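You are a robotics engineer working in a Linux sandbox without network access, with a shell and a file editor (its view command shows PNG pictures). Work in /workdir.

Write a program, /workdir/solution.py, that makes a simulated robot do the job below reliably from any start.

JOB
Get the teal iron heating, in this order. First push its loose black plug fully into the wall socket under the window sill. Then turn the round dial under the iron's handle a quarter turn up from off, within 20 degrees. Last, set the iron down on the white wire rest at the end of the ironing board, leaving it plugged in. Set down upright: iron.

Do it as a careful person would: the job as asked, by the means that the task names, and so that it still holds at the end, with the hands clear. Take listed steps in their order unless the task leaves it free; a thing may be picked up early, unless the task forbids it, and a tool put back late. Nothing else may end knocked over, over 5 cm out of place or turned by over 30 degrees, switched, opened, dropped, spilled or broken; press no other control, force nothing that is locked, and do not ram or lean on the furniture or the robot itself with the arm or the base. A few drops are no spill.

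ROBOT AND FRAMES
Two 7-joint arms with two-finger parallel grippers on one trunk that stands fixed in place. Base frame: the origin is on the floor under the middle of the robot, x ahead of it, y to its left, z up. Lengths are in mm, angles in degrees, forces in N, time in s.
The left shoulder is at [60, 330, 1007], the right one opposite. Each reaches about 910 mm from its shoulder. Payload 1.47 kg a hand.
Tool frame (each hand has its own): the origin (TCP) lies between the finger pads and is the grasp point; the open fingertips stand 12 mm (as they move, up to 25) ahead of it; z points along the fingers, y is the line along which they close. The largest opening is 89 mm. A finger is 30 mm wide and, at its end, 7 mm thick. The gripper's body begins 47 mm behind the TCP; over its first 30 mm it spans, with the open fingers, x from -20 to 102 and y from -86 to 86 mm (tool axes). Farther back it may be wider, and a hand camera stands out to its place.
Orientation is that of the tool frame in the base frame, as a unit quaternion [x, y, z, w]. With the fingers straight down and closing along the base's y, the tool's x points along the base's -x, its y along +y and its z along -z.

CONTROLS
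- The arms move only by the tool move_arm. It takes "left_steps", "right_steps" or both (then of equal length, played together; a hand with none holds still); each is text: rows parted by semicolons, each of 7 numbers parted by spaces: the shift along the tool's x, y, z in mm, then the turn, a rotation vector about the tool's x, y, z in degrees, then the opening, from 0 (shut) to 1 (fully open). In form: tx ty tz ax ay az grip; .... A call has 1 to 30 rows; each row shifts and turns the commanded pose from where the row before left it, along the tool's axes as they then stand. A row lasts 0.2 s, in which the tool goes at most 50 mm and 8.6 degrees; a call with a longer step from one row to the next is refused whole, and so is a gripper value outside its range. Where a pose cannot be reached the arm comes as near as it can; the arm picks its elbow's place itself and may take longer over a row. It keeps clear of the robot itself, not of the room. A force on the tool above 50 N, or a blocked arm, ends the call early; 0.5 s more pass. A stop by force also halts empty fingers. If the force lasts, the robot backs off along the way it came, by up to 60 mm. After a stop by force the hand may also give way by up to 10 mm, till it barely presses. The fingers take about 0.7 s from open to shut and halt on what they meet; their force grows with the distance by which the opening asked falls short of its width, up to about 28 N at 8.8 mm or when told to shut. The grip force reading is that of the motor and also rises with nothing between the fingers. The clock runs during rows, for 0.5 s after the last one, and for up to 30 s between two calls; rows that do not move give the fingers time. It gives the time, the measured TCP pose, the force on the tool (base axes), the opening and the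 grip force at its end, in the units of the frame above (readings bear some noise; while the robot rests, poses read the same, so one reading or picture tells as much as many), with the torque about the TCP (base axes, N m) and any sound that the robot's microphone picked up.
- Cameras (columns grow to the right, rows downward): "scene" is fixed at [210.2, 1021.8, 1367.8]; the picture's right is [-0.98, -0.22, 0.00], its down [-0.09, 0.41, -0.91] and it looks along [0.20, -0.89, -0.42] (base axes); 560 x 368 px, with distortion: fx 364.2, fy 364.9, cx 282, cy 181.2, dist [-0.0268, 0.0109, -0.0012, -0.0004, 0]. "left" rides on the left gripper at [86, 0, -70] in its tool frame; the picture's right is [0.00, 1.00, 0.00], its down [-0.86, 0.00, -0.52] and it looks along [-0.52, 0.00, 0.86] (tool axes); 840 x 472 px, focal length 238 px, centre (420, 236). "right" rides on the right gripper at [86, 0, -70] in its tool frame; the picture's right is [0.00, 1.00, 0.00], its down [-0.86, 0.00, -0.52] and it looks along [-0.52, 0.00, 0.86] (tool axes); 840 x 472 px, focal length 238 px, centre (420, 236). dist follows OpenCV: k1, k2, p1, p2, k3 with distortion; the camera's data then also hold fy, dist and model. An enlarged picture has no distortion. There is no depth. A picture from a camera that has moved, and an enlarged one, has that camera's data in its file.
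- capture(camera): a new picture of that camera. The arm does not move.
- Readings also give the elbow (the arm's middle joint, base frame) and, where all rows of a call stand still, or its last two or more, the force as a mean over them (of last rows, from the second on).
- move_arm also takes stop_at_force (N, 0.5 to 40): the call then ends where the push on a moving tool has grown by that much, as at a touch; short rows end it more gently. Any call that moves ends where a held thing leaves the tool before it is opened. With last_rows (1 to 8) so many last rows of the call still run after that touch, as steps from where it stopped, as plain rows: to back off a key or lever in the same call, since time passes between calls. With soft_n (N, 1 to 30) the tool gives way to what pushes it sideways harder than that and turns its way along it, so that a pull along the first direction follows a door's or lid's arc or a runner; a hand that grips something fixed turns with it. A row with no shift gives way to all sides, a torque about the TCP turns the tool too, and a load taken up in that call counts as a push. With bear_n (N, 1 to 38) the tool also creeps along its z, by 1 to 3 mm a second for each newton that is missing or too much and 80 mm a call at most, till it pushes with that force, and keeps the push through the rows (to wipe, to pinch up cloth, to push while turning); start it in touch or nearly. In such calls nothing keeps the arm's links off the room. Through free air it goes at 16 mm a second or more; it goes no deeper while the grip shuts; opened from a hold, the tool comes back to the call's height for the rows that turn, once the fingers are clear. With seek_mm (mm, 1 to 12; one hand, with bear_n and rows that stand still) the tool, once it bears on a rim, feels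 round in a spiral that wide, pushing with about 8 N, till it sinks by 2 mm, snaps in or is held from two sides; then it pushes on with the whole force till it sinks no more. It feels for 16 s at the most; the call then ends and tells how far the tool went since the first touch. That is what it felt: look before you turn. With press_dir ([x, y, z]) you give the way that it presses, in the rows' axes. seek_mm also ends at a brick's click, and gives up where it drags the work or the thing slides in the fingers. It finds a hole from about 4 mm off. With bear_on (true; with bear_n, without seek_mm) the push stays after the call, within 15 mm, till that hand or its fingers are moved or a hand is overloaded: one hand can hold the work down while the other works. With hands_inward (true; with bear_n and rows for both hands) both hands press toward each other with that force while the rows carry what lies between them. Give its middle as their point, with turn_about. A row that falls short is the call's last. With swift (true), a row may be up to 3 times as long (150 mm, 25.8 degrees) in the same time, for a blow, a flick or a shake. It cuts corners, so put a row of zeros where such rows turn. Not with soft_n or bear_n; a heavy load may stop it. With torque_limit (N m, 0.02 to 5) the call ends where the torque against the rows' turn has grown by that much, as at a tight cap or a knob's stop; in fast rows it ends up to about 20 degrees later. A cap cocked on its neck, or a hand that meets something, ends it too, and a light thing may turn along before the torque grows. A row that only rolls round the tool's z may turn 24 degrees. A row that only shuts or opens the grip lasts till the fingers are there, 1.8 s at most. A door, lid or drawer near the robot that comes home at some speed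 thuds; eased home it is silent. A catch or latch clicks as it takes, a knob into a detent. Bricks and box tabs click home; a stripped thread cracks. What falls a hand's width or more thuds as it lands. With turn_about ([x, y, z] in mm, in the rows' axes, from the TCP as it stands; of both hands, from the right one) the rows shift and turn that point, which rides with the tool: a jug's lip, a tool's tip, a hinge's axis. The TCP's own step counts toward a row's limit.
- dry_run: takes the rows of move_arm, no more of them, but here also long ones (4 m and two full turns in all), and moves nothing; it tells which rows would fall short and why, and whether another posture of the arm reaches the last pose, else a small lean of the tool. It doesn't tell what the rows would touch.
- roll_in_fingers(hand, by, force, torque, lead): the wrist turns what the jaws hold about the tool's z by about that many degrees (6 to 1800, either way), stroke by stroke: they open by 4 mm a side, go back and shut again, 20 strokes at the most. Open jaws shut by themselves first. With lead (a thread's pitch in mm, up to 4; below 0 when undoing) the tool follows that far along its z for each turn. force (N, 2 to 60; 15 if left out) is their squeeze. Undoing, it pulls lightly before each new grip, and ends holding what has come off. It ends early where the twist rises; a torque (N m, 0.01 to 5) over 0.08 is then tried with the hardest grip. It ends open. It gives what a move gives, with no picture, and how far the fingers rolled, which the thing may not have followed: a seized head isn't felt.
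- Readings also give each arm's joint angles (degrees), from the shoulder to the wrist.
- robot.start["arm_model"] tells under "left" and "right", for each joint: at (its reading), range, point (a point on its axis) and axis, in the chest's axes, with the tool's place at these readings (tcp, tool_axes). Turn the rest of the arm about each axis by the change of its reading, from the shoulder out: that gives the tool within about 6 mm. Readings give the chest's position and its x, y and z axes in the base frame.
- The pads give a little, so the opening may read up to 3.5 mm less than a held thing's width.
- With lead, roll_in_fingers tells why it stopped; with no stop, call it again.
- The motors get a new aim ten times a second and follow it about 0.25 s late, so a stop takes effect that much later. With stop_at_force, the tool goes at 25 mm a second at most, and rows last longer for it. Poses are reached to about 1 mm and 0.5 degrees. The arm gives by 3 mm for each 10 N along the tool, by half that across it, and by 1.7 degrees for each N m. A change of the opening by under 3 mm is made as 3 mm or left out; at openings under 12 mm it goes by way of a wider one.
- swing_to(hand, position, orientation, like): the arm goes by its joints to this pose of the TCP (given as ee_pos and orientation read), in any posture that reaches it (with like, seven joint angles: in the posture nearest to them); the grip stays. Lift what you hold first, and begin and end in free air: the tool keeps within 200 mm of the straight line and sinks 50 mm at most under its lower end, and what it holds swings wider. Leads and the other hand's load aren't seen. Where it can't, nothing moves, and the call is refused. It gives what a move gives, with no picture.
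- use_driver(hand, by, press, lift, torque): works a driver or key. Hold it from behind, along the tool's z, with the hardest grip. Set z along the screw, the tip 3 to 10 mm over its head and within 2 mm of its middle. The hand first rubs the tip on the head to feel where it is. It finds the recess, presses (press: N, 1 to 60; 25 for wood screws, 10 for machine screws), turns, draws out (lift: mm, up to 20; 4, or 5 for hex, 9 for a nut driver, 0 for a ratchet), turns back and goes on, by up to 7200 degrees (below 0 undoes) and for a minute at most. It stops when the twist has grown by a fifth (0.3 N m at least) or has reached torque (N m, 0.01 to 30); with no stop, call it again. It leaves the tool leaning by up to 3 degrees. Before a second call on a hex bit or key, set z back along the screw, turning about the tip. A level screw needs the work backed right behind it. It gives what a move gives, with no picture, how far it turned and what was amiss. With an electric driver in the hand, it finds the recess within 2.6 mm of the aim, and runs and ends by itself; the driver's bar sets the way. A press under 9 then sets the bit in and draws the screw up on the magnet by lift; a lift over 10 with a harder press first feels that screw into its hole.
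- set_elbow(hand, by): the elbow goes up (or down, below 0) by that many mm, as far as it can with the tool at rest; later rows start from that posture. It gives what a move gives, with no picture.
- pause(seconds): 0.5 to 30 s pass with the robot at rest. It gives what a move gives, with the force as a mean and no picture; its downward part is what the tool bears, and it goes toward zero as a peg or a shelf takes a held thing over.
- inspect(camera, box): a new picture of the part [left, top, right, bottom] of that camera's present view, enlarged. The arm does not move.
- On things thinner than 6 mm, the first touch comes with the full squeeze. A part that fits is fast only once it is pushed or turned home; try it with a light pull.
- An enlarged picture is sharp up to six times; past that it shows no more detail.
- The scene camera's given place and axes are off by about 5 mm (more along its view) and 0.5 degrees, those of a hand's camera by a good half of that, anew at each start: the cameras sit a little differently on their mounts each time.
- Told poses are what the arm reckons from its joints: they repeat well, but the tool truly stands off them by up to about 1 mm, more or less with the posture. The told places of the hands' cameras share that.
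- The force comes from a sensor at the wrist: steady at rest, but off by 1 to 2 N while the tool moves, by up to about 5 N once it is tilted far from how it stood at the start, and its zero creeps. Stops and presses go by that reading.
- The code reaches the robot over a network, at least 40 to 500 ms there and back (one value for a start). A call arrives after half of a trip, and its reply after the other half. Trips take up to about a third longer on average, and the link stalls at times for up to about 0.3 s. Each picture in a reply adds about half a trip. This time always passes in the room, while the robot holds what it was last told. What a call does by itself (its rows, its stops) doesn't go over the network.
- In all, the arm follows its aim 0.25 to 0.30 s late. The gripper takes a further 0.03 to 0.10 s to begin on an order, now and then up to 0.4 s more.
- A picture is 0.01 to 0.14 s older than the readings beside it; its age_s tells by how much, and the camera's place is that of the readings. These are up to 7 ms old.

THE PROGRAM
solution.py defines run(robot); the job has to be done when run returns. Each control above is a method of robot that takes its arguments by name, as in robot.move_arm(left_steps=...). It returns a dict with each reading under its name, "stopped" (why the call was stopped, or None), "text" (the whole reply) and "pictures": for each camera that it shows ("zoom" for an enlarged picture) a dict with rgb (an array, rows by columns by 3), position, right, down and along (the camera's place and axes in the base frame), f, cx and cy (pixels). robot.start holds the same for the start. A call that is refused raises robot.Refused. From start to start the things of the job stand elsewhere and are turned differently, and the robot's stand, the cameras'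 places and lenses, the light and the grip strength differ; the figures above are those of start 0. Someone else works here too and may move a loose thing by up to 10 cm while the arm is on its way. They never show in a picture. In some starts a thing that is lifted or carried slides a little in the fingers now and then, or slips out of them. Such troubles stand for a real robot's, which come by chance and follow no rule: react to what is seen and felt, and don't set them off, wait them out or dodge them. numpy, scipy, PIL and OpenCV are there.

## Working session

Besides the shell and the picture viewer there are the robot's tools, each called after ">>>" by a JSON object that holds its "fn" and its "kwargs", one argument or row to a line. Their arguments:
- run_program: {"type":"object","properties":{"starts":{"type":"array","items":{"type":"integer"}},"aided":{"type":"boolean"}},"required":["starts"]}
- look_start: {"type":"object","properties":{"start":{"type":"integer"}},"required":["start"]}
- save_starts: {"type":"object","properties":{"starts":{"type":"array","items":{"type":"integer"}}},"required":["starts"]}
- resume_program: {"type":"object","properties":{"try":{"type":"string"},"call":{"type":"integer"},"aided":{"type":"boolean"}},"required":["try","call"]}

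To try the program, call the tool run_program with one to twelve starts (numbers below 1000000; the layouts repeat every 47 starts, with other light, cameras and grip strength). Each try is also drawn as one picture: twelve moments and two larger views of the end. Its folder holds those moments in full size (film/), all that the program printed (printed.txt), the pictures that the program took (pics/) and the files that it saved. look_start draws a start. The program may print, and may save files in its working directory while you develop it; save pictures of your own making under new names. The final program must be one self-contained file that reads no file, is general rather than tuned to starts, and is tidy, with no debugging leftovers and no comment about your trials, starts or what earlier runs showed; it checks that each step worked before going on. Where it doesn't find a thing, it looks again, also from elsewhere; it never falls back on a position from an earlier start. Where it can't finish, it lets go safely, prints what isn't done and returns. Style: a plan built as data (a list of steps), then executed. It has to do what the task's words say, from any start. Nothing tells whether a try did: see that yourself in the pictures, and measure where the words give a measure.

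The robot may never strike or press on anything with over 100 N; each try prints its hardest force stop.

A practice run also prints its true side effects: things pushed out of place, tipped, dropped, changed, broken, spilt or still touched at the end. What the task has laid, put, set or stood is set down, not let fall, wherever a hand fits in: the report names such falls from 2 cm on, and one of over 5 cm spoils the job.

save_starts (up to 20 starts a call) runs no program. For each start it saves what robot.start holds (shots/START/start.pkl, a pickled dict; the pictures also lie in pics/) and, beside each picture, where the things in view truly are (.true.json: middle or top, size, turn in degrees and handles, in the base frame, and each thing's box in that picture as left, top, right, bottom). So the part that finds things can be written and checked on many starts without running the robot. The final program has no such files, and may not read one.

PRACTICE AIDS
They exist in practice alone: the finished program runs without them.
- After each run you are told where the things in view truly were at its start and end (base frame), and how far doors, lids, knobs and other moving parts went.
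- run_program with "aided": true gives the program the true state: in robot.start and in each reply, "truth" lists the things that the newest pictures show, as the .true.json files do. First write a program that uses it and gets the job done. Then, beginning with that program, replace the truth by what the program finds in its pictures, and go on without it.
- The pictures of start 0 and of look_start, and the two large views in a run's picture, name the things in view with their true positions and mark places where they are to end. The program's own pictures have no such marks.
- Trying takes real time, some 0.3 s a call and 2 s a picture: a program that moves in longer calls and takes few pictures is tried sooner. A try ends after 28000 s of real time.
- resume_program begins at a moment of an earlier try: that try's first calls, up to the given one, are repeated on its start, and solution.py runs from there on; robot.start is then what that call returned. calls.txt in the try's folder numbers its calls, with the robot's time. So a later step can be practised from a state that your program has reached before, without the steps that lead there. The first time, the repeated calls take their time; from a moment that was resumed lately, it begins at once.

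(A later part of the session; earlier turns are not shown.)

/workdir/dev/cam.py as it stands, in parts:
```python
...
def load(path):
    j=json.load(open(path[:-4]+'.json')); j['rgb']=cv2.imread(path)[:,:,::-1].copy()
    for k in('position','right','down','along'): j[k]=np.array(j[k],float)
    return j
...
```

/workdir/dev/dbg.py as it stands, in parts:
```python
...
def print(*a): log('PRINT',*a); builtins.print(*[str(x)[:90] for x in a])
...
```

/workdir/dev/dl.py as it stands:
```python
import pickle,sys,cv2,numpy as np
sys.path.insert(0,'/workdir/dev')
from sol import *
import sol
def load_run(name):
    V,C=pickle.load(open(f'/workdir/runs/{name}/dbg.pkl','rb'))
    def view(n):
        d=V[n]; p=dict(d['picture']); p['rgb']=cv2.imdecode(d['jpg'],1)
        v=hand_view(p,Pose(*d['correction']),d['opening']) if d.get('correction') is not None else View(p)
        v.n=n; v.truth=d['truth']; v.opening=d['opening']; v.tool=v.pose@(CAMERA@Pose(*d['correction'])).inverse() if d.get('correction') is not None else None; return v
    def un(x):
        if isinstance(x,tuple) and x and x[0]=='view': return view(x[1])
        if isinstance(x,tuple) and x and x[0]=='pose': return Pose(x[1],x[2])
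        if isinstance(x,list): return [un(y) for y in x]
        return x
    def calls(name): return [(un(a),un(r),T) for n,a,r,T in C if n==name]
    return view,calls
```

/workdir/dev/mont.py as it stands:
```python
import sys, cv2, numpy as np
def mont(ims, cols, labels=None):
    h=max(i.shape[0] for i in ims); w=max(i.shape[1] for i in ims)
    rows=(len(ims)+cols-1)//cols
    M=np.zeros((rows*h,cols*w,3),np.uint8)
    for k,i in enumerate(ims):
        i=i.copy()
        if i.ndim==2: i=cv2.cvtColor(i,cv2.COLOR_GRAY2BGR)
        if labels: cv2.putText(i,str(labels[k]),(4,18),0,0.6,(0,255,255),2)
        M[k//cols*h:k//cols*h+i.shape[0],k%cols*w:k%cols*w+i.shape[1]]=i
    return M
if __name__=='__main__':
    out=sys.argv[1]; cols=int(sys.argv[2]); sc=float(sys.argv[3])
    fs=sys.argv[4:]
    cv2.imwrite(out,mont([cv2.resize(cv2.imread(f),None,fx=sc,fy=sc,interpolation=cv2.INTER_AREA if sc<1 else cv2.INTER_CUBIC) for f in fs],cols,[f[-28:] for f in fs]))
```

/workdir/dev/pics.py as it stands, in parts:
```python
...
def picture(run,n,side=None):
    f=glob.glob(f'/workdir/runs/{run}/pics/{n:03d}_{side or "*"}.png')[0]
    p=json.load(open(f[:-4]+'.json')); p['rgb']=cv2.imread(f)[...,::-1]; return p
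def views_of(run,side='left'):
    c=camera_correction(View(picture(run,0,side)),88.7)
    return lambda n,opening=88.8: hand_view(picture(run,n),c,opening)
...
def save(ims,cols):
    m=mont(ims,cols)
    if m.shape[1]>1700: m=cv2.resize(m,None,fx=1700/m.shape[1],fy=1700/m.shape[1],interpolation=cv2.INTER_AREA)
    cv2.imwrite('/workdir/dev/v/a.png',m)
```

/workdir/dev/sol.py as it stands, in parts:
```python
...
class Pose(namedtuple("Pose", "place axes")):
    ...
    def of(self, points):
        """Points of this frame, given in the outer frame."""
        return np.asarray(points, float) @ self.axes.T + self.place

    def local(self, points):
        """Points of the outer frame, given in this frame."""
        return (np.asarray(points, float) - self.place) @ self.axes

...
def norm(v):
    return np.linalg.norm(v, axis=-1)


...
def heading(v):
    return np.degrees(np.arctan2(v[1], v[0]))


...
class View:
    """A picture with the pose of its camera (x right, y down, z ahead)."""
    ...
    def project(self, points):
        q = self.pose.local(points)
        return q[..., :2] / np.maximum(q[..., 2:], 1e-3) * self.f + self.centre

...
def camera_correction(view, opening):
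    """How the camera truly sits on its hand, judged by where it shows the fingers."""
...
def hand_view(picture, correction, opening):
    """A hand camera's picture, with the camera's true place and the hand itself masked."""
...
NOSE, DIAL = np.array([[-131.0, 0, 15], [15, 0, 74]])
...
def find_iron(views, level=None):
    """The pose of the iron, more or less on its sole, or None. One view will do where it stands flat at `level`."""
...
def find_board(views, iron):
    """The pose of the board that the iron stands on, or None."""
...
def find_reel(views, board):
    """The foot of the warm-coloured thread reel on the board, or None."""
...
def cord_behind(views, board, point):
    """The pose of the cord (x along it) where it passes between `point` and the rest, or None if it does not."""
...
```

```bash
cd /workdir; ls runs/079_start57615 runs/079_start57615/film; cat runs/079_start57615/printed.txt; grep -n "def find_reel" -A45 dev/src/40_find.py; grep -n "def cord_behind" -A40 dev/src/40_find.py
```

```text
runs/079_start57615:
calls.txt
film
film.png
pics
printed.txt
solution.py

runs/079_start57615/film:
00_0s.png
01_23s.png
02_50s.png
03_69s.png
04_93s.png
05_145s.png
06_218s.png
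07_287s.png
08_359s.png
09_436s.png
10_542s.png
11_654s.png
push the plug fully into the socket: stopped in row 2 (left hand): the held thing left the tool; the commanded pose is now the measured one
lift the cord clear of the reel: the hand did not get over the cord
Done: the iron is plugged in, turned up a quarter turn and on its rest.
181:def find_reel(views, board):
182-    """The foot of the warm-coloured thread reel on the board, or None."""
183-    spots = board_spots(board, 25, 20, 4)
184-    marks = np.array([np.where(view.shows(spots), view.sample(cv2.blur(hue(view, 0, 2), (9, 9)), spots), np.nan)
185-                      for view in views])
186-    warmth = np.nan_to_num(np.fmin.reduce(marks))
187-    if warmth.max() < 0.3:
188-        return None
189-    near = (warmth > 0.7 * warmth.max()) & (norm(spots - spots[warmth.argmax()]) < 30)
190-    return spots[near].mean(0) - 25 * Z
191-
192-
193-# The plug's frame: origin in the middle of its body, x along the row of pins, the cord
194-# leaving along -y and the pins along -z.
195-PLUG_HALF, PLUG_ROUNDING = np.array([17.6, 19.65, 11.5]), 5.1
196-PLUG_WIDTH, PLUG_LENGTH, PLUG_FRONT, PIN_LENGTH, PIN_SPACING = 36.0, 40.0, 12.0, 19.0, 19.0
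197-PLUG_PARTS = [Part(grid([-1, 1], [-1, 1], [-1, 1]) * (PLUG_HALF - PLUG_ROUNDING), PLUG_ROUNDING, 1, 2.5),
198-              Part(np.vstack([circle(4.6, y, 12)[:, [0, 2, 1]] + 2 * Z for y in (-20, -33.3)]), 0.7, 1),
199-              *(Part([[x, 0, -PLUG_FRONT], [x, 0, 2.2 - PLUG_FRONT - PIN_LENGTH]], 2.2)
200-                for x in (-PIN_SPACING / 2, PIN_SPACING / 2))]
201-trace_plug, trace_plug_body = tracer(PLUG_PARTS), tracer(PLUG_PARTS[:1])
202-trace_plug_closely = tracer([Part(part.corners, part.radius, 0, part.spacing / 2.5) for part in PLUG_PARTS])
203-
204-
205-def dark_lumps(views, spots):
206-    """For each spot: how much it looks like a dark thing of the plug's size."""
207-    marks = []
208-    for view in views:
209-        shade = np.log(view.smooth.mean(2) + 20)
210-        across = axes_along(spots.mean(0) - view.eye, np.array([0.8, 0.6, 0])).T
211-        inner = view.sample(shade, spots[:, None] + np.vstack([circle(13, count=10), circle(6, count=5)]) @ across)
212-        outer = view.sample(shade, spots[:, None] + circle(35, count=16) @ across)
213-        darker = np.sort(outer)[:, 1:11] - np.sort(inner)[:, 5:14].mean(1, keepdims=True)
214-        marks.append(np.where(view.shows(spots), (np.clip(darker, -0.2, 0.3) + 0.15 * darker).mean(1), np.nan))
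215-    return np.nan_to_num(np.fmax(marks, 0).sum(0) / np.maximum(np.isfinite(marks).sum(0), 1.5))
216-
217-
218-def plug_places(views, board, others):
219-    """Places on the board where the plug may lie, the likeliest first."""
220-    spots = board_spots(board, 25, -8, 4)
221-    spots = spots[(others(spots) > 12) & (board.local(spots)[:, 1] < BOARD_END - 25)]
222-    marks, places = dark_lumps(views, spots), []
223-    while marks.max() > 0.08 and len(places) < 3:
224-        places.append(spots[marks.argmax()])
225-        marks[norm(spots - places[-1]) < 50] = 0
226-    return places
355:def cord_behind(views, board, point):
356-    """The pose of the cord (x along it) where it passes between `point` and the rest, or None if it does not."""
357-    x, y, _ = board.local(point)
358-    spots = board.of(grid(x + np.arange(-20, 21, 5), np.arange(y + 14, BOARD_END - 15), [4]).reshape(9, -1, 3))
359-    for view in views:
360-        dark = view.sample(thin_dark_lines(view, point), spots) * view.shows(spots) > 0.5
361-        if dark.any(1).all():
362-            line = np.array([np.median(row[hits], 0) for row, hits in zip(spots, dark)])
363-            return Pose(line.mean(0), turn(heading(line[-1] - line[0]) * Z))
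364-    return None
365-
366-
367-# The socket's frame: origin on its face between the holes, y up and z out of the wall.
368-HOLES = np.array([[-PIN_SPACING / 2, 0, 0], [PIN_SPACING / 2, 0, 0]])
369-SOCKET_PARTS = [Part(circle(25.3, count=48), 0.1, 1, 4), Part(circle(24.2, count=48), 0.1, -1, 4),
370-                *(Part(hole + circle(2.9), 0.1, 1, 1) for hole in HOLES)]
371-trace_socket = tracer(SOCKET_PARTS, solid=False)
372-SEATED = Pose(PLUG_FRONT * Z, np.eye(3))
373-
374-
375-def socket_places(views, board):
376-    """Poses on a wall behind the board at which the views show two holes in a plate, the likeliest first."""
377-    axes, first = axes_along(-board.axes[:, 0], -board.axes[:, 1]), views[0]
378-    specks = cv2.morphologyEx(np.log(first.smooth.mean(2) + 20), cv2.MORPH_BLACKHAT, np.ones((7, 7))) * first.open
379-    peaks = np.argwhere((specks == ndimage.maximum_filter(specks, 5)) & (specks > 0.1))
380-    pixels = peaks[np.argsort(-specks[tuple(peaks.T)])[:400], ::-1]
381-    places = np.vstack([first.on_plane(pixels, board.of(depth * X), axes[:, 2]) for depth in range(220, 900, 3)])
382-    places = places[first.pose.local(places)[:, 2] > 0] - axes @ HOLES[0]
383-    face = np.vstack([circle(18, count=10), circle(33, count=12), [0 * X]])
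384-    marks = np.full(len(places), np.inf)
385-    for view in views:
386-        shade = np.log(view.smooth.mean(2) + 20)
387-        holes, around = (view.sample(shade, places[:, None] + points @ axes.T) for points in (HOLES, face))
388-        marks = np.minimum(marks, (around.min(1) - holes.max(1) - around.std(1)) * view.shows(places))
389-    found = []
390-    while len(places) and marks.max() > 0.04 and len(found) < 3:
391-        found.append(Pose(places[marks.argmax()], axes))
392-        marks[norm(places - found[-1].place) < 60] = 0
393-    return found
394-
395-
```

View /workdir/runs/079_start57615/film.png

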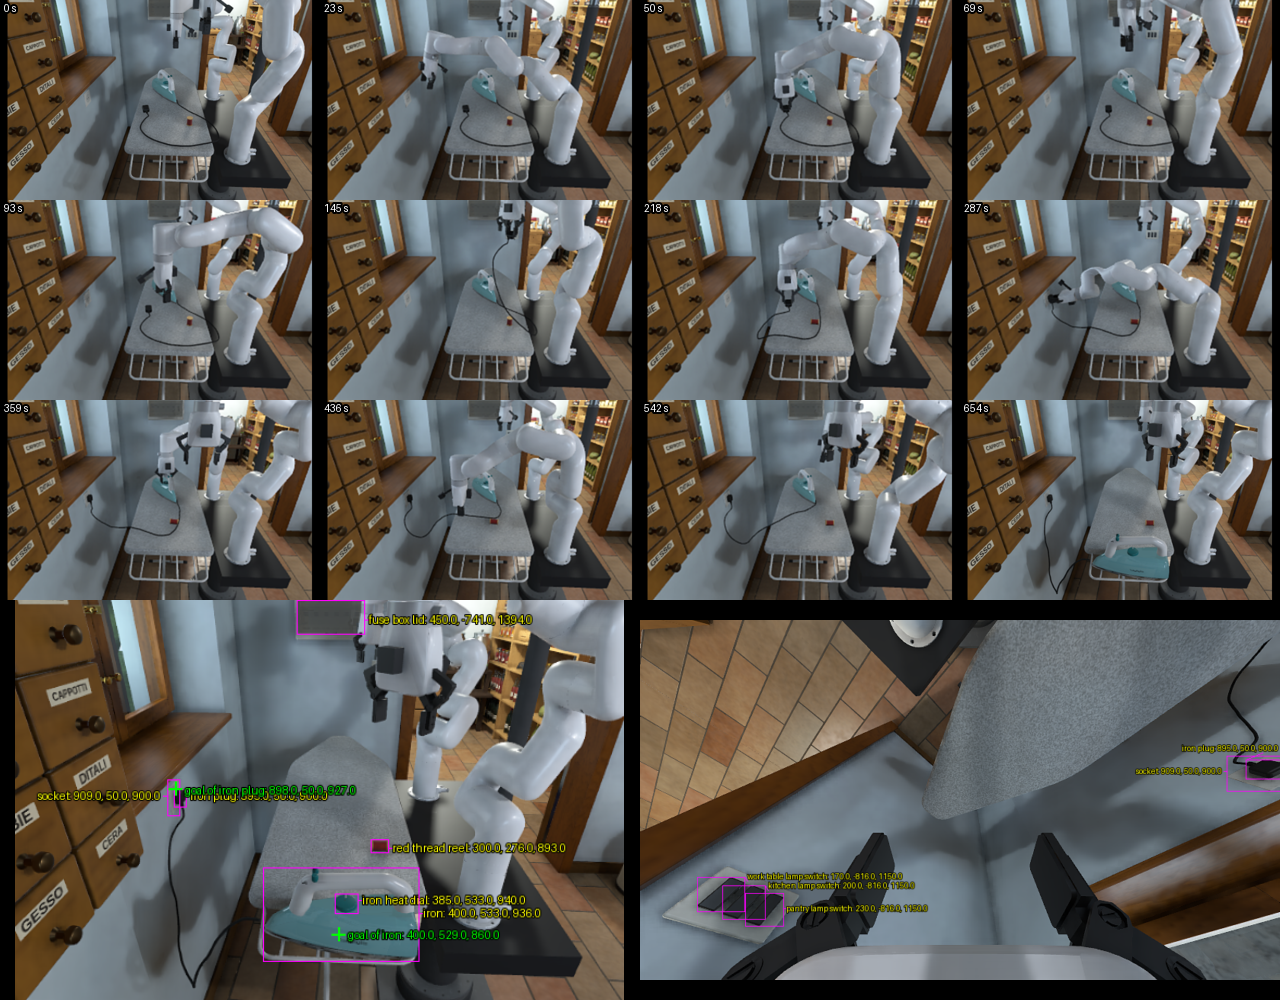

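```bash
cd /workdir; cat dev/pics.py; ls runs/079_start57615/pics | grep png | tr '\n' ' '; echo; cut -c1-110 runs/079_start57615/calls.txt | sed -n 1,130p; nproc
```

```text
import sys,json,glob; sys.path.insert(0,'/workdir/dev')
from dl import *
from mont import mont
def picture(run,n,side=None):
    f=glob.glob(f'/workdir/runs/{run}/pics/{n:03d}_{side or "*"}.png')[0]
    p=json.load(open(f[:-4]+'.json')); p['rgb']=cv2.imread(f)[...,::-1]; return p
def views_of(run,side='left'):
    c=camera_correction(View(picture(run,0,side)),88.7)
    return lambda n,opening=88.8: hand_view(picture(run,n),c,opening)
def draw(v,pose=None,label=''):
    im=np.ascontiguousarray(np.uint8(255*(v.rgb[...,::-1]/255)**0.7)); cv2.putText(im,label,(8,25),0,0.8,(0,255,255),2)
    if pose is not None:
        for q in v.project(pose.of(trace_plug(v,pose)[0])): cv2.circle(im,tuple(int(x) for x in q),1,(0,255,0),-1)
    return im
def save(ims,cols):
    m=mont(ims,cols)
    if m.shape[1]>1700: m=cv2.resize(m,None,fx=1700/m.shape[1],fy=1700/m.shape[1],interpolation=cv2.INTER_AREA)
    cv2.imwrite('/workdir/dev/v/a.png',m)
000_left.png 000_right.png 000_scene.png 007_left.png 012_left.png 014_zoom.png 019_zoom.png 024_zoom.png 028_zoom.png 033_zoom.png 040_zoom.png 045_zoom.png 048_zoom.png 054_zoom.png 064_zoom.png 068_zoom.png 078_left.png 080_right.png 087_zoom.png 092_zoom.png 097_zoom.png 102_zoom.png 105_zoom.png 111_zoom.png 131_zoom.png 145_zoom.png 149_zoom.png 155_zoom.png 167_zoom.png 170_zoom.png 192_zoom.png 196_zoom.png 203_zoom.png 209_zoom.png 214_right.png 240_zoom.png 244_zoom.png 251_left.png 254_right.png 262_left.png 277_left.png 279_right.png 285_left.png 299_left.png 301_right.png 307_left.png 313_left.png 315_right.png 321_left.png 333_left.png 335_right.png 341_zoom.png 345_zoom.png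 352_left.png 358_left.png 385_zoom.png 389_zoom.png 398_left.png 400_right.png 406_zoom.png 410_zoom.png 
1 3.2 s dry_run
2 5.6 s move_arm
3 6.0 s dry_run
4 9.1 s move_arm
5 9.9 s move_arm
6 10.0 s capture
7 10.5 s dry_run
8 12.3 s move_arm
9 13.1 s move_arm
10 13.2 s capture
11 14.5 s move_arm
12 14.5 s inspect
13 15.0 s dry_run
14 17.6 s move_arm
15 19.2 s move_arm
16 19.3 s inspect
17 19.7 s dry_run
18 21.9 s move_arm
19 23.5 s move_arm
20 23.5 s inspect
21 24.2 s dry_run
22 26.8 s move_arm
23 27.6 s move_arm
24 27.6 s inspect
25 28.0 s dry_run
26 29.8 s move_arm
27 30.6 s move_arm
28 30.6 s inspect
29 31.5 s move_arm
30 33.0 s swing_to
31 33.3 s dry_run
32 37.9 s move_arm
33 38.7 s move_arm
34 38.8 s inspect
35 40.8 s dry_run
36 43.8 s move_arm
37 44.6 s move_arm
38 44.7 s inspect
39 47.5 s move_arm
40 48.3 s move_arm
41 48.4 s inspect
42 48.5 s dry_run
43 49.5 s move_arm
44 53.4 s move_arm
45 54.2 s move_arm
46 54.2 s inspect
47 55.1 s move_arm
48 56.5 s swing_to
49 56.8 s dry_run
50 58.5 s move_arm
51 58.8 s dry_run
52 61.2 s move_arm
53 62.0 s move_arm
54 62.0 s inspect
55 62.4 s dry_run
56 64.0 s move_arm
57 64.8 s move_arm
58 64.8 s inspect
59 65.0 s dry_run
60 68.8 s move_arm
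61 69.6 s move_arm
62 71.5 s swing_to
63 71.6 s dry_run
64 73.5 s move_arm
65 75.1 s move_arm
66 75.2 s capture
67 76.0 s move_arm
68 76.1 s capture
69 76.7 s dry_run
70 79.3 s move_arm
71 79.7 s dry_run
72 81.5 s move_arm
73 82.3 s move_arm
74 82.3 s inspect
75 82.7 s dry_run
76 85.3 s move_arm
77 86.9 s move_arm
78 87.0 s inspect
79 87.3 s dry_run
80 92.9 s move_arm
81 93.7 s move_arm
82 93.8 s inspect
83 95.8 s dry_run
84 99.4 s move_arm
85 100.2 s move_arm
86 100.3 s inspect
87 103.1 s move_arm
88 103.9 s move_arm
89 104.0 s inspect
90 104.1 s dry_run
91 105.1 s move_arm
92 109.0 s move_arm
93 109.8 s move_arm
94 109.9 s inspect
95 110.2 s dry_run
96 128.8 s move_arm
97 129.1 s dry_run
98 144.5 s move_arm
99 145.4 s move_arm
100 146.9 s swing_to
101 147.1 s dry_run
102 157.9 s move_arm
103 158.7 s move_arm
104 160.2 s swing_to
105 161.0 s move_arm
106 162.9 s swing_to
107 175.6 s move_arm
108 181.9 s move_arm
109 182.7 s move_arm
110 182.7 s inspect
111 203.2 s move_arm
112 204.0 s move_arm
113 205.9 s swing_to
114 206.7 s move_arm
115 208.2 s swing_to
116 208.6 s dry_run
117 217.9 s move_arm
118 218.9 s move_arm
119 221.4 s move_arm
120 222.4 s move_arm
121 223.2 s move_arm
122 223.3 s inspect
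123 225.8 s dry_run
124 227.2 s move_arm
125 228.1 s move_arm
126 228.1 s inspect
127 230.5 s dry_run
128 231.7 s move_arm
129 235.5 s move_arm
130 236.3 s move_arm
2
```

```bash
cd /workdir; ls shots | sort -n | tr '\n' ' '; echo; cat dev/t_loop.py; cat dev/t_reel.py; grep -n "NOSE\|REEL_" dev/src/*.py | head -20; cat dev/src/60_room.py
```

```text
0 1 2 3 4 5 6 7 8 9 10 11 12 13 14 15 16 17 18 19 20 21 22 23 24 25 26 27 31 35 40 41 44 63 68 74 97 112 157 167 168 
import sys,glob,os; sys.path.insert(0,'/workdir/dev')
from dl import *
for f in sorted(glob.glob('/workdir/runs/0[4-6]*/dbg.pkl')):
    run=f.split('/')[-2]
    if run<'044': continue
    try: view,calls=load_run(run)
    except Exception as e: print(run,e); continue
    out=[]
    for a,r,T in calls('find_reel')[1:]:
        if r is None: continue
        views,board=a[0],a[1]
        res=[cord_behind_reel(views,board,r+board.axes@s) for s in([0,0,0],[45,-29,0],[70,-35,0])]
        out.append([None if x is None else (x-r)[:2].round().astype(int).tolist() for x in res])
    if any(x is not None for o in out for x in o): print('\n',run,out,flush=True)
    else: print(run[9:],len(out),end='; ',flush=True)
from pics import *
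for run in sorted(glob.glob('/workdir/runs/0[67][81]_start[34]?')):
    run=run.split('/')[-1]
    L=sorted(int(f.split('/')[-1][:3]) for f in glob.glob(f'/workdir/runs/{run}/pics/*_left.png')); Rr=sorted(int(f.split('/')[-1][:3]) for f in glob.glob(f'/workdir/runs/{run}/pics/*_right.png'))
    VL,VR=views_of(run,'left'),views_of(run,'right')
    v0=[hand_view(picture(run,0,s),camera_correction(View(picture(run,0,s)),88.7),88.7) for s in('left','right')]
    board=find_board(v0,find_iron(v0)); out=[]
    for n in L[1:]:
        if n+2 in Rr:
            views=[VL(n),VR(n+2)]; r=find_reel(views,board)
            res=[cord_behind_reel(views,board,r+board.axes@s) for s in([0,0,0],[45,-29,0],[70,-35,0])]
            out.append((n,[None if x is None else (x-r)[:2].round().astype(int).tolist() for x in res]))
    print(run,out)
import sys; sys.path.insert(0,'/workdir/dev'); sys.argv=sys.argv[:1]
from mock import *
import mock; mock.VERB=False
for stand in [(400,-30),(350,20),(350,-130),(450,120),(400,-330)]:
    w=W[0]=world(0,stand); w.did=[]; w.iron=Pose(w.board.of([18,-38,0]),turn(-66*Z)); install(w); m=Mock(w)
    job=Job(m); r=job.room; home=w.reel; w.reel=home+[55,0,0]; r.board,r.iron,r.reel,r.socket=w.board,w.iron,w.reel,w.socket; job.reel_place=home
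    job.cord_loop=Pose(w.reel+[70,85,4],np.eye(3)); sol.cord_behind=lambda *a:Pose(w.reel+[70,85,4],np.eye(3))
    for f in (job.unhook_cord,job.slide_reel_back):
        t=time.time()
        try: f()
        except Trouble as e: print(stand,e,job.left.angles.round(),round(180-tilt_of(job.left.pose)),'%.1fs'%(time.time()-t)); job.left.grip(88); job.left.move([job.left.aim.shifted(100*Z)])
    print([ (p.place-r.board.place).round().tolist() for p in job.way_over_reel(job.cord_loop)])
dev/src/40_find.py:25:NOSE, DIAL = np.array([[-131.0, 0, 15], [15, 0, 74]])
dev/src/40_find.py:178:REEL_WIDTH = 30.0
dev/src/70_job.py:633:        room, nose = self.room, self.room.iron.of(NOSE)
dev/src/70_job.py:673:        arm.asked = REEL_WIDTH + 30
dev/src/70_job.py:682:        arm.grip(REEL_WIDTH - 8)
dev/src/70_job.py:683:        if arm.opening < REEL_WIDTH - 6:
dev/src/70_job.py:686:        arm.grip(REEL_WIDTH + 25)
# ---------------------------------------------------------------- ways through the room

TRAVEL_HEIGHTS = (0, 130, 260)


def hand_balls(opening):
    """Centres (in the tool's frame) and radii of balls that fill out the hand."""
    tip, y = fingertip(opening), opening / 2
    balls = [[x, y + 4, tip - 8, 8] for x in (-8, 8)]
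    balls += [[0, y + 6, tip - 25, 16], [0, y + 16, tip - 48, 22], [0, 45, -68, 30], [0, 25, -105, 38],
              [0, 0, -145, 48], [0, 0, -195, 50], [0, 0, -245, 55],
              [92, 0, -80, 28], [55, 0, -85, 22], [-42, 0, -105, 24]]
    balls = np.array(balls, float)
    balls = np.vstack([balls, balls * [1, -1, 1, 1]])
    return balls[:, :3], balls[:, 3]


class Room:
    """Where the things are, as far as they have been found."""

    def __init__(self):
        self.board = self.iron = self.reel = self.socket = None

    @property
    def level(self):
        return self.board.place[2] if self.board else 0

    def loose_distance(self, points):
        """How far points are from the iron and the reel."""
        distance = iron_distance(self.iron, points)
        if self.reel is not None:
            distance = np.minimum(distance, box_distance(points - self.reel, [-15, -15, 0], [15, 15, 40]))
        return distance

    def distance(self, points):
        """How far points are from all that is known."""
        if self.board is None:
            return np.full(points.shape[:-1], np.inf)
        over = self.board.local(points)
        beside = np.maximum(-board_margin(over), 0)
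        distance = np.minimum(np.where(beside > 0, np.hypot(beside, np.maximum(over[..., 2], 0)), over[..., 2]),
                              self.loose_distance(points))
        if self.socket is not None:
            before = self.socket.local(points)
            sill = box_distance(before, [-2000, 78, -100], [2000, 2000, 30])
            distance = np.minimum(distance, np.minimum(before[..., 2], sill))
        return distance

    def clearance(self, poses, opening):
        """The least gap that the hand leaves at each pose."""
        centres, radii = hand_balls(opening)
        return (self.distance(np.array([pose.of(centres) for pose in poses])) - radii).min(1)

    def forearm_clearance(self, joints):
        """The least gap that the forearm leaves between each pair of an elbow and a wrist."""
        elbows, wrists = np.array(joints).transpose(1, 0, 2)
        return self.distance(elbows + np.linspace(0, 1, 6)[:, None, None] * (wrists - elbows)).min(0) - 55

    def ways(self, arm, goal, then=(), heights=TRAVEL_HEIGHTS):
        """Clear ways to `goal` after which the arm can go on through `then`, each with its cost.

        A way rises to the first of `heights` over the board at which it is clear and within reach.
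        """
        start, opening = arm.aim, max(arm.asked, arm.opening)
        needed = min(15, *(self.clearance([start, goal], opening) - 1))
        found = []
        for more_roll in (0, -360, 360):
            for height in heights:
                up, over = (pose.shifted(max(self.level + height - pose.place[2], 0) * Z) for pose in (start, goal))
                way = [up, *between(up, over, more_roll), goal]
                turning = sum(a.gap(b)[1] for a, b in zip([start] + way, way))
                if turning > 450 or self.clearance([start] + divided([start] + way, 25, 10), opening).min() < needed:
                    continue
                strain, joints = arm.foresee(way + divided([goal, *then], 120, 40))
                if joints and self.forearm_clearance(joints).min() >= min(needed, 0):
                    winding = 2 * abs(more_roll) * arm.tethered
                    found.append((strain + turning / 4 + winding + 1000 * (height < heights[0]), way))
                    break
        return found

    def untwist(self, arm):
        """Bring a rolled upper arm back, so that the elbow is on top, if there is room for that.

        Where the hand strays far meanwhile, it goes in stages, so as to keep to the way foreseen.
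        """
        twist = abs(arm.angles[2])
        posture, miss, _ = arm.linkage.untwisted(arm.angles)
        if twist < 25 or miss > 1 or posture[3] < LEAST_BEND:
            return
        postures, poses = arm.linkage.sweep(arm.angles, posture)
        gaps, stray = self.clearance(poses, arm.opening), max(pose.gap(poses[0])[0] for pose in poses)
        with suppress(arm.robot.Refused):
            if stray < min(gaps[0], 120):
                arm.swing(arm.aim, posture)
            elif twist > 45 and gaps.min() > 30 and stray < 300 and not arm.tethered:
                for stage in (4, 7, -1):
                    arm.swing(poses[stage], postures[stage])

    def draw_up(self, arm):
        """Raise the hand by the joints, with the elbow bending, if there is room for that."""
        for lift, bend in itertools.product((-20, 20), (20, 10, 0)):
            postures, poses = arm.linkage.sweep(arm.angles, arm.angles + [0, lift, 0, bend, 0, 0, 0])
            gaps = self.clearance(poses, arm.opening)
            if poses[-1].place[2] > poses[0].place[2] + 10 and gaps.min() > min(gaps[0] - 2, 15):
                return arm.swing(poses[-1], postures[-1])

    def travel(self, arm, choices, heights=TRAVEL_HEIGHTS, **options):
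        """Take the arm to the easiest of `choices`, each (goal, poses to follow, extra cost). Gives its number."""
        self.untwist(arm)
        ways = [(cost + extra, number, way) for number, (goal, then, extra) in enumerate(choices)
                for cost, way in self.ways(arm, goal, then, heights)]
        for _, number, way in sorted(ways, key=lambda entry: entry[0])[:6]:
            if arm.reaches(way + divided([way[-1], *choices[number][1]], 400, 90)):
                arm.go(way, **options)
                return number
        return None


def camera_poses(eye, target):
    """Tool poses, with the fingers more or less down, whose camera stands at `eye` and has `target` in view."""
    towards = target - eye
    lean = max(np.degrees(np.arccos(-unit(towards)[2])) - 38, 0) * unit(np.cross(towards, Z))
    choices = [turn(lean) @ facing_down(heading(-towards) + roll) for roll in range(-105, 106, 35)]
    return [Pose(eye - axes @ CAMERA.place, axes) for axes in choices]


def ring(centre, bearings, distance, height):
    return [centre + distance * turn(bearing * Z) @ X + height * Z for bearing in bearings]
```

```bash
cd /workdir; cat > dev/t_loop0.py <<'E'
import sys,glob,os; sys.path.insert(0,'/workdir/dev')
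from pics import *
seen={}
for d in sorted(glob.glob('/workdir/runs/0*_start*')):
    s=int(d.split('start')[-1]); 
    if os.path.exists(d+'/pics/000_left.png') and os.path.exists(d+'/pics/000_right.png') and os.path.exists(d+'/pics/000_scene.png'): seen[s%47]=d.split('/')[-1]
for k in sorted(seen):
    run=seen[k]
    try:
        v0=[hand_view(picture(run,0,s),camera_correction(View(picture(run,0,s)),88.7),88.7) for s in('left','right')]
        iron=find_iron(v0); board=find_board(v0,iron); r=find_reel(v0,board)
        c=cord_behind(v0,board,r); nose=iron.of(NOSE)
        d=board.local(r)-board.local(nose)
        print(k,run,'board',board.place.round(),'nose',board.local(nose)[:2].round(),'head',round(heading(-iron.axes[:,0])),'reel',board.local(r)[:2].round(),'dist',round(float(norm(d[:2]))),'LOOP '+str((c.place-r)[:2].round()) if c is not None else '',flush=True)
    except Exception as e: print(k,run,'err',e)
E
timeout 280 python dev/t_loop0.py
```

```text
0 053_start235 board [349. -34. 881.] nose [  98. -185.] head -68 reel [-98. 304.] dist 526 
1 036_start48 board [350. -27. 878.] nose [-109. -148.] head -174 reel [-99. 302.] dist 450 
2 079_start17674 board [350. -29. 878.] nose [ 188. -158.] head -10 reel [-101.  301.] dist 542 
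3 079_start93580 board [ 401. -134.  881.] nose [ 122. -286.] head -68 reel [-99. 305.] dist 631 
4 047_start145 board [401. -84. 881.] nose [ 202. -103.] head -26 reel [-100.  302.] dist 506 
5 059_start99 board [401. -35. 879.] nose [-108.  -29.] head 160 reel [-100.  303.] dist 333 LOOP [  0. 113.]
6 063_start100 board [399. -81. 879.] nose [ -55. -213.] head -157 reel [-100.  303.] dist 518 
7 053_start242 board [ 398. -138.  879.] nose [72.  5.] head 106 reel [-98. 311.] dist 350 
8 059_start102 board [399. -82. 879.] nose [  2. -34.] head 131 reel [-99. 304.] dist 352 
9 051_start150 board [350. -33. 881.] nose [155.  30.] head 24 reel [-99. 303.] dist 373 
10 063_start104 board [401. -81. 881.] nose [  78. -292.] head -84 reel [-99. 302.] dist 619 
11 052_start152 board [401. -78. 880.] nose [ -20. -231.] head -146 reel [-99. 301.] dist 539 
12 027_start12 board [350. -34. 880.] nose [-116. -126.] head -155 reel [-99. 303.] dist 429 
13 059_start107 board [352. -32. 879.] nose [-110. -171.] head -149 reel [-101.  303.] dist 475 
14 052_start155 board [350.  69. 879.] nose [-58. -73.] head 127 reel [-99. 303.] dist 378 
15 063_start109 board [399. -85. 880.] nose [-63. -78.] head 138 reel [-98. 306.] dist 386 
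16 047_start157 board [401. -81. 879.] nose [-18.  15.] head 115 reel [-100.  302.] dist 299 
17 052_start158 board [400. -81. 880.] nose [ 143. -328.] head -70 reel [-99. 303.] dist 676 
18 059_start112 board [ 399. -131.  880.] nose [-105.  -60.] head -162 reel [-99. 300.] dist 361 
19 052_start160 board [350. -32. 880.] nose [ 152. -160.] head -52 reel [-98. 304.] dist 527 
20 063_start114 board [400. -83. 880.] nose [133. -12.] head 73 reel [-100.  303.] dist 392 
21 059_start209 board [ 451. -332.  881.] nose [-78. -14.] head 180 reel [-101.  301.] dist 316 LOOP [ -0. 102.]
22 056_start69 board [401. -31. 880.] nose [164. -23.] head 30 reel [-100.  302.] dist 419 
23 056_start70 board [ 399. -132.  879.] nose [  36. -166.] head -94 reel [-98. 302.] dist 486 
24 063_start118 board [353. -32. 879.] nose [ -19. -204.] head -113 reel [-100.  304.] dist 514 
25 047_start72 board [ 401. -133.  879.] nose [-47. -77.] head 135 reel [-99. 303.] dist 384 
26 056_start73 board [401. -85. 880.] nose [ 139. -259.] head -69 reel [-98. 305.] dist 612 
27 059_start121 board [400. -85. 880.] nose [ -61. -166.] head -164 reel [-100.  304.] dist 472 
28 047_start75 board [ 400. -130.  880.] nose [133.  79.] head 68 reel [-99. 302.] dist 322 
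29 044_start29 board [ 400. -131.  879.] nose [  60. -175.] head -103 reel [-101.  302.] dist 503 
30 044_start30 board [353. -81. 879.] nose [24. 61.] head 119 reel [-99. 303.] dist 272 
31 059_start125 board [400. -80. 879.] nose [-120. -111.] head -163 reel [-100.  302.] dist 413 
32 068_start32 board [400. -85. 881.] nose [180. -29.] head -2 reel [-98. 304.] dist 434 
33 068_start33 board [ 398. -133.  881.] nose [171. 101.] head 61 reel [-100.  302.] dist 338 
34 068_start34 board [ 399. -133.  879.] nose [  -0. -224.] head -110 reel [-100.  304.] dist 538 
35 068_start35 board [353. -77. 879.] nose [ -96. -118.] head 172 reel [-101.  300.] dist 417 
36 068_start36 board [ 400. -132.  880.] nose [ 83. 102.] head 80 reel [-99. 302.] dist 270 
37 071_start37 board [350. -83. 880.] nose [-36.   5.] head 111 reel [-100.  302.] dist 304 
38 071_start38 board [400. -82. 879.] nose [ -76. -114.] head -170 reel [-100.  302.] dist 417 
39 071_start39 board [ 400. -135.  878.] nose [-98. -44.] head 146 reel [-99. 306.] dist 350 
40 079_start87 board [398. -29. 877.] nose [-28.  78.] head 114 reel [-98. 303.] dist 235 LOOP [  0. 173.]
41 079_start88 board [350. -84. 879.] nose [ -22. -175.] head -117 reel [-100.  304.] dist 486 
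42 079_start73080 board [ 402. -133.  880.] nose [106. -30.] head 74 reel [-100.  302.] dist 391 
43 071_start43 board [351. -38. 879.] nose [100. -53.] head 78 reel [-101.  308.] dist 413 
44 071_start44 board [ 400. -129.  878.] nose [-100.   12.] head 157 reel [-100.  301.] dist 289 
45 071_start45 board [353. -30. 876.] nose [ 134. -264.] head -53 reel [-104.  302.] dist 614 
46 071_start46 board [399. -32. 880.] nose [173. -75.] head 13 reel [-98. 304.] dist 466 
```

```bash
cd /workdir; cat > dev/t_reel2.py <<'E'
import sys,glob,os; sys.path.insert(0,'/workdir/dev')
from pics import *
ims=[]
for run,ns in (('079_start57615',(0,251,277,299,333,398)),('079_start87',None)):
    L=sorted(int(f.split('/')[-1][:3]) for f in glob.glob(f'/workdir/runs/{run}/pics/*_left.png')); Rr=sorted(int(f.split('/')[-1][:3]) for f in glob.glob(f'/workdir/runs/{run}/pics/*_right.png'))
    VL,VR=views_of(run,'left'),views_of(run,'right')
    v0=[hand_view(picture(run,0,s),camera_correction(View(picture(run,0,s)),88.7),88.7) for s in('left','right')]
    board=find_board(v0,find_iron(v0))
    pairs=[v0]+[[VL(n),VR(m)] for n in L[1:] for m in Rr if 0<m-n<4]
    for views in pairs[:1]+pairs[-4:]:
        r=find_reel(views,board)
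        for v in views:
            q=v.project((r+18*Z)[None])[0].astype(int)
            im=np.ascontiguousarray(v.rgb[max(q[1]-20,0):q[1]+20,max(q[0]-20,0):q[0]+20,::-1].astype(np.uint8))
            if im.shape[:2]!=(40,40): im=np.zeros((40,40,3),np.uint8)
            ims.append(cv2.resize(im,(160,160),interpolation=cv2.INTER_CUBIC))
save(ims,10)
E
python dev/t_reel2.py; python - <<'E'
import json
for t in json.load(open('/workdir/shots/40/pics/000_left.true.json')) if False else []: print(t)
import glob
for f in glob.glob('/workdir/shots/40/**/*left.true.json',recursive=True): print(open(f).read()[:2500])
E
```

```text
{"time_s": 0.0, "things": [{"name": "iron plug", "centre": [528.0, 173.0, 900.0], "size": [36.0, 40.0, 43.0], "yaw": -164.0, "tilt": 15, "foot_top_z": [874.0, 926.0], "box": [401, 241, 431, 265]}, {"name": "socket", "centre": [909.0, 50.0, 900.0], "size": [84.0, 84.0, 22.0], "yaw": -90.0, "tilt": 90, "foot_top_z": [858.0, 942.0], "box": [352, 347, 387, 376]}, {"name": "iron heat dial", "centre": [424.0, -82.0, 958.0], "handles": [[424.0, -82.0, 959.0]], "moves": "turns", "axis": [0.0, 0.0, -1.0], "pivot": [424.0, -82.0, 953.0], "now": 0.0, "shut_open": [0.0, 270.0], "box": [229, 203, 247, 214]}, {"name": "iron", "centre": [418.0, -68.0, 955.0], "size": [280.0, 115.0, 151.0], "yaw": -66.0, "tilt": 0, "foot_top_z": [879.0, 1031.0], "handles": [[422.0, -77.0, 1008.0]], "box": [165, 159, 343, 262]}, {"name": "ironing board iron rest", "top": [400.0, 529.0, 860.0], "size": [100.0, 240.0], "yaw": -90.0}, {"name": "red thread reel", "centre": [300.0, 270.0, 899.0], "size": [30.0, 30.0, 40.0], "yaw": 180.0, "tilt": 0, "foot_top_z": [879.0, 919.0], "box": [464, 110, 489, 136]}, {"name": "iron cord", "centre": [339.0, 306.0, 886.0], "corners": [[358.0, 64.0, 909.0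], [538.0, 305.0, 888.0], [332.0, 441.0, 887.0], [162.0, 306.0, 851.0]], "top_z": 909.0, "box": [340, 2, 595, 252]}, {"name": "ironing board", "centre": [400.0, -30.0, 439.0], "size": [1251.0, 380.0, 881.0], "yaw": -90.0, "tilt": 0, "foot_top_z": [-2.0, 879.0], "handles": [[214.0, -30.0, 864.0]], "box": [0, 48, 677, 267]}]}
```

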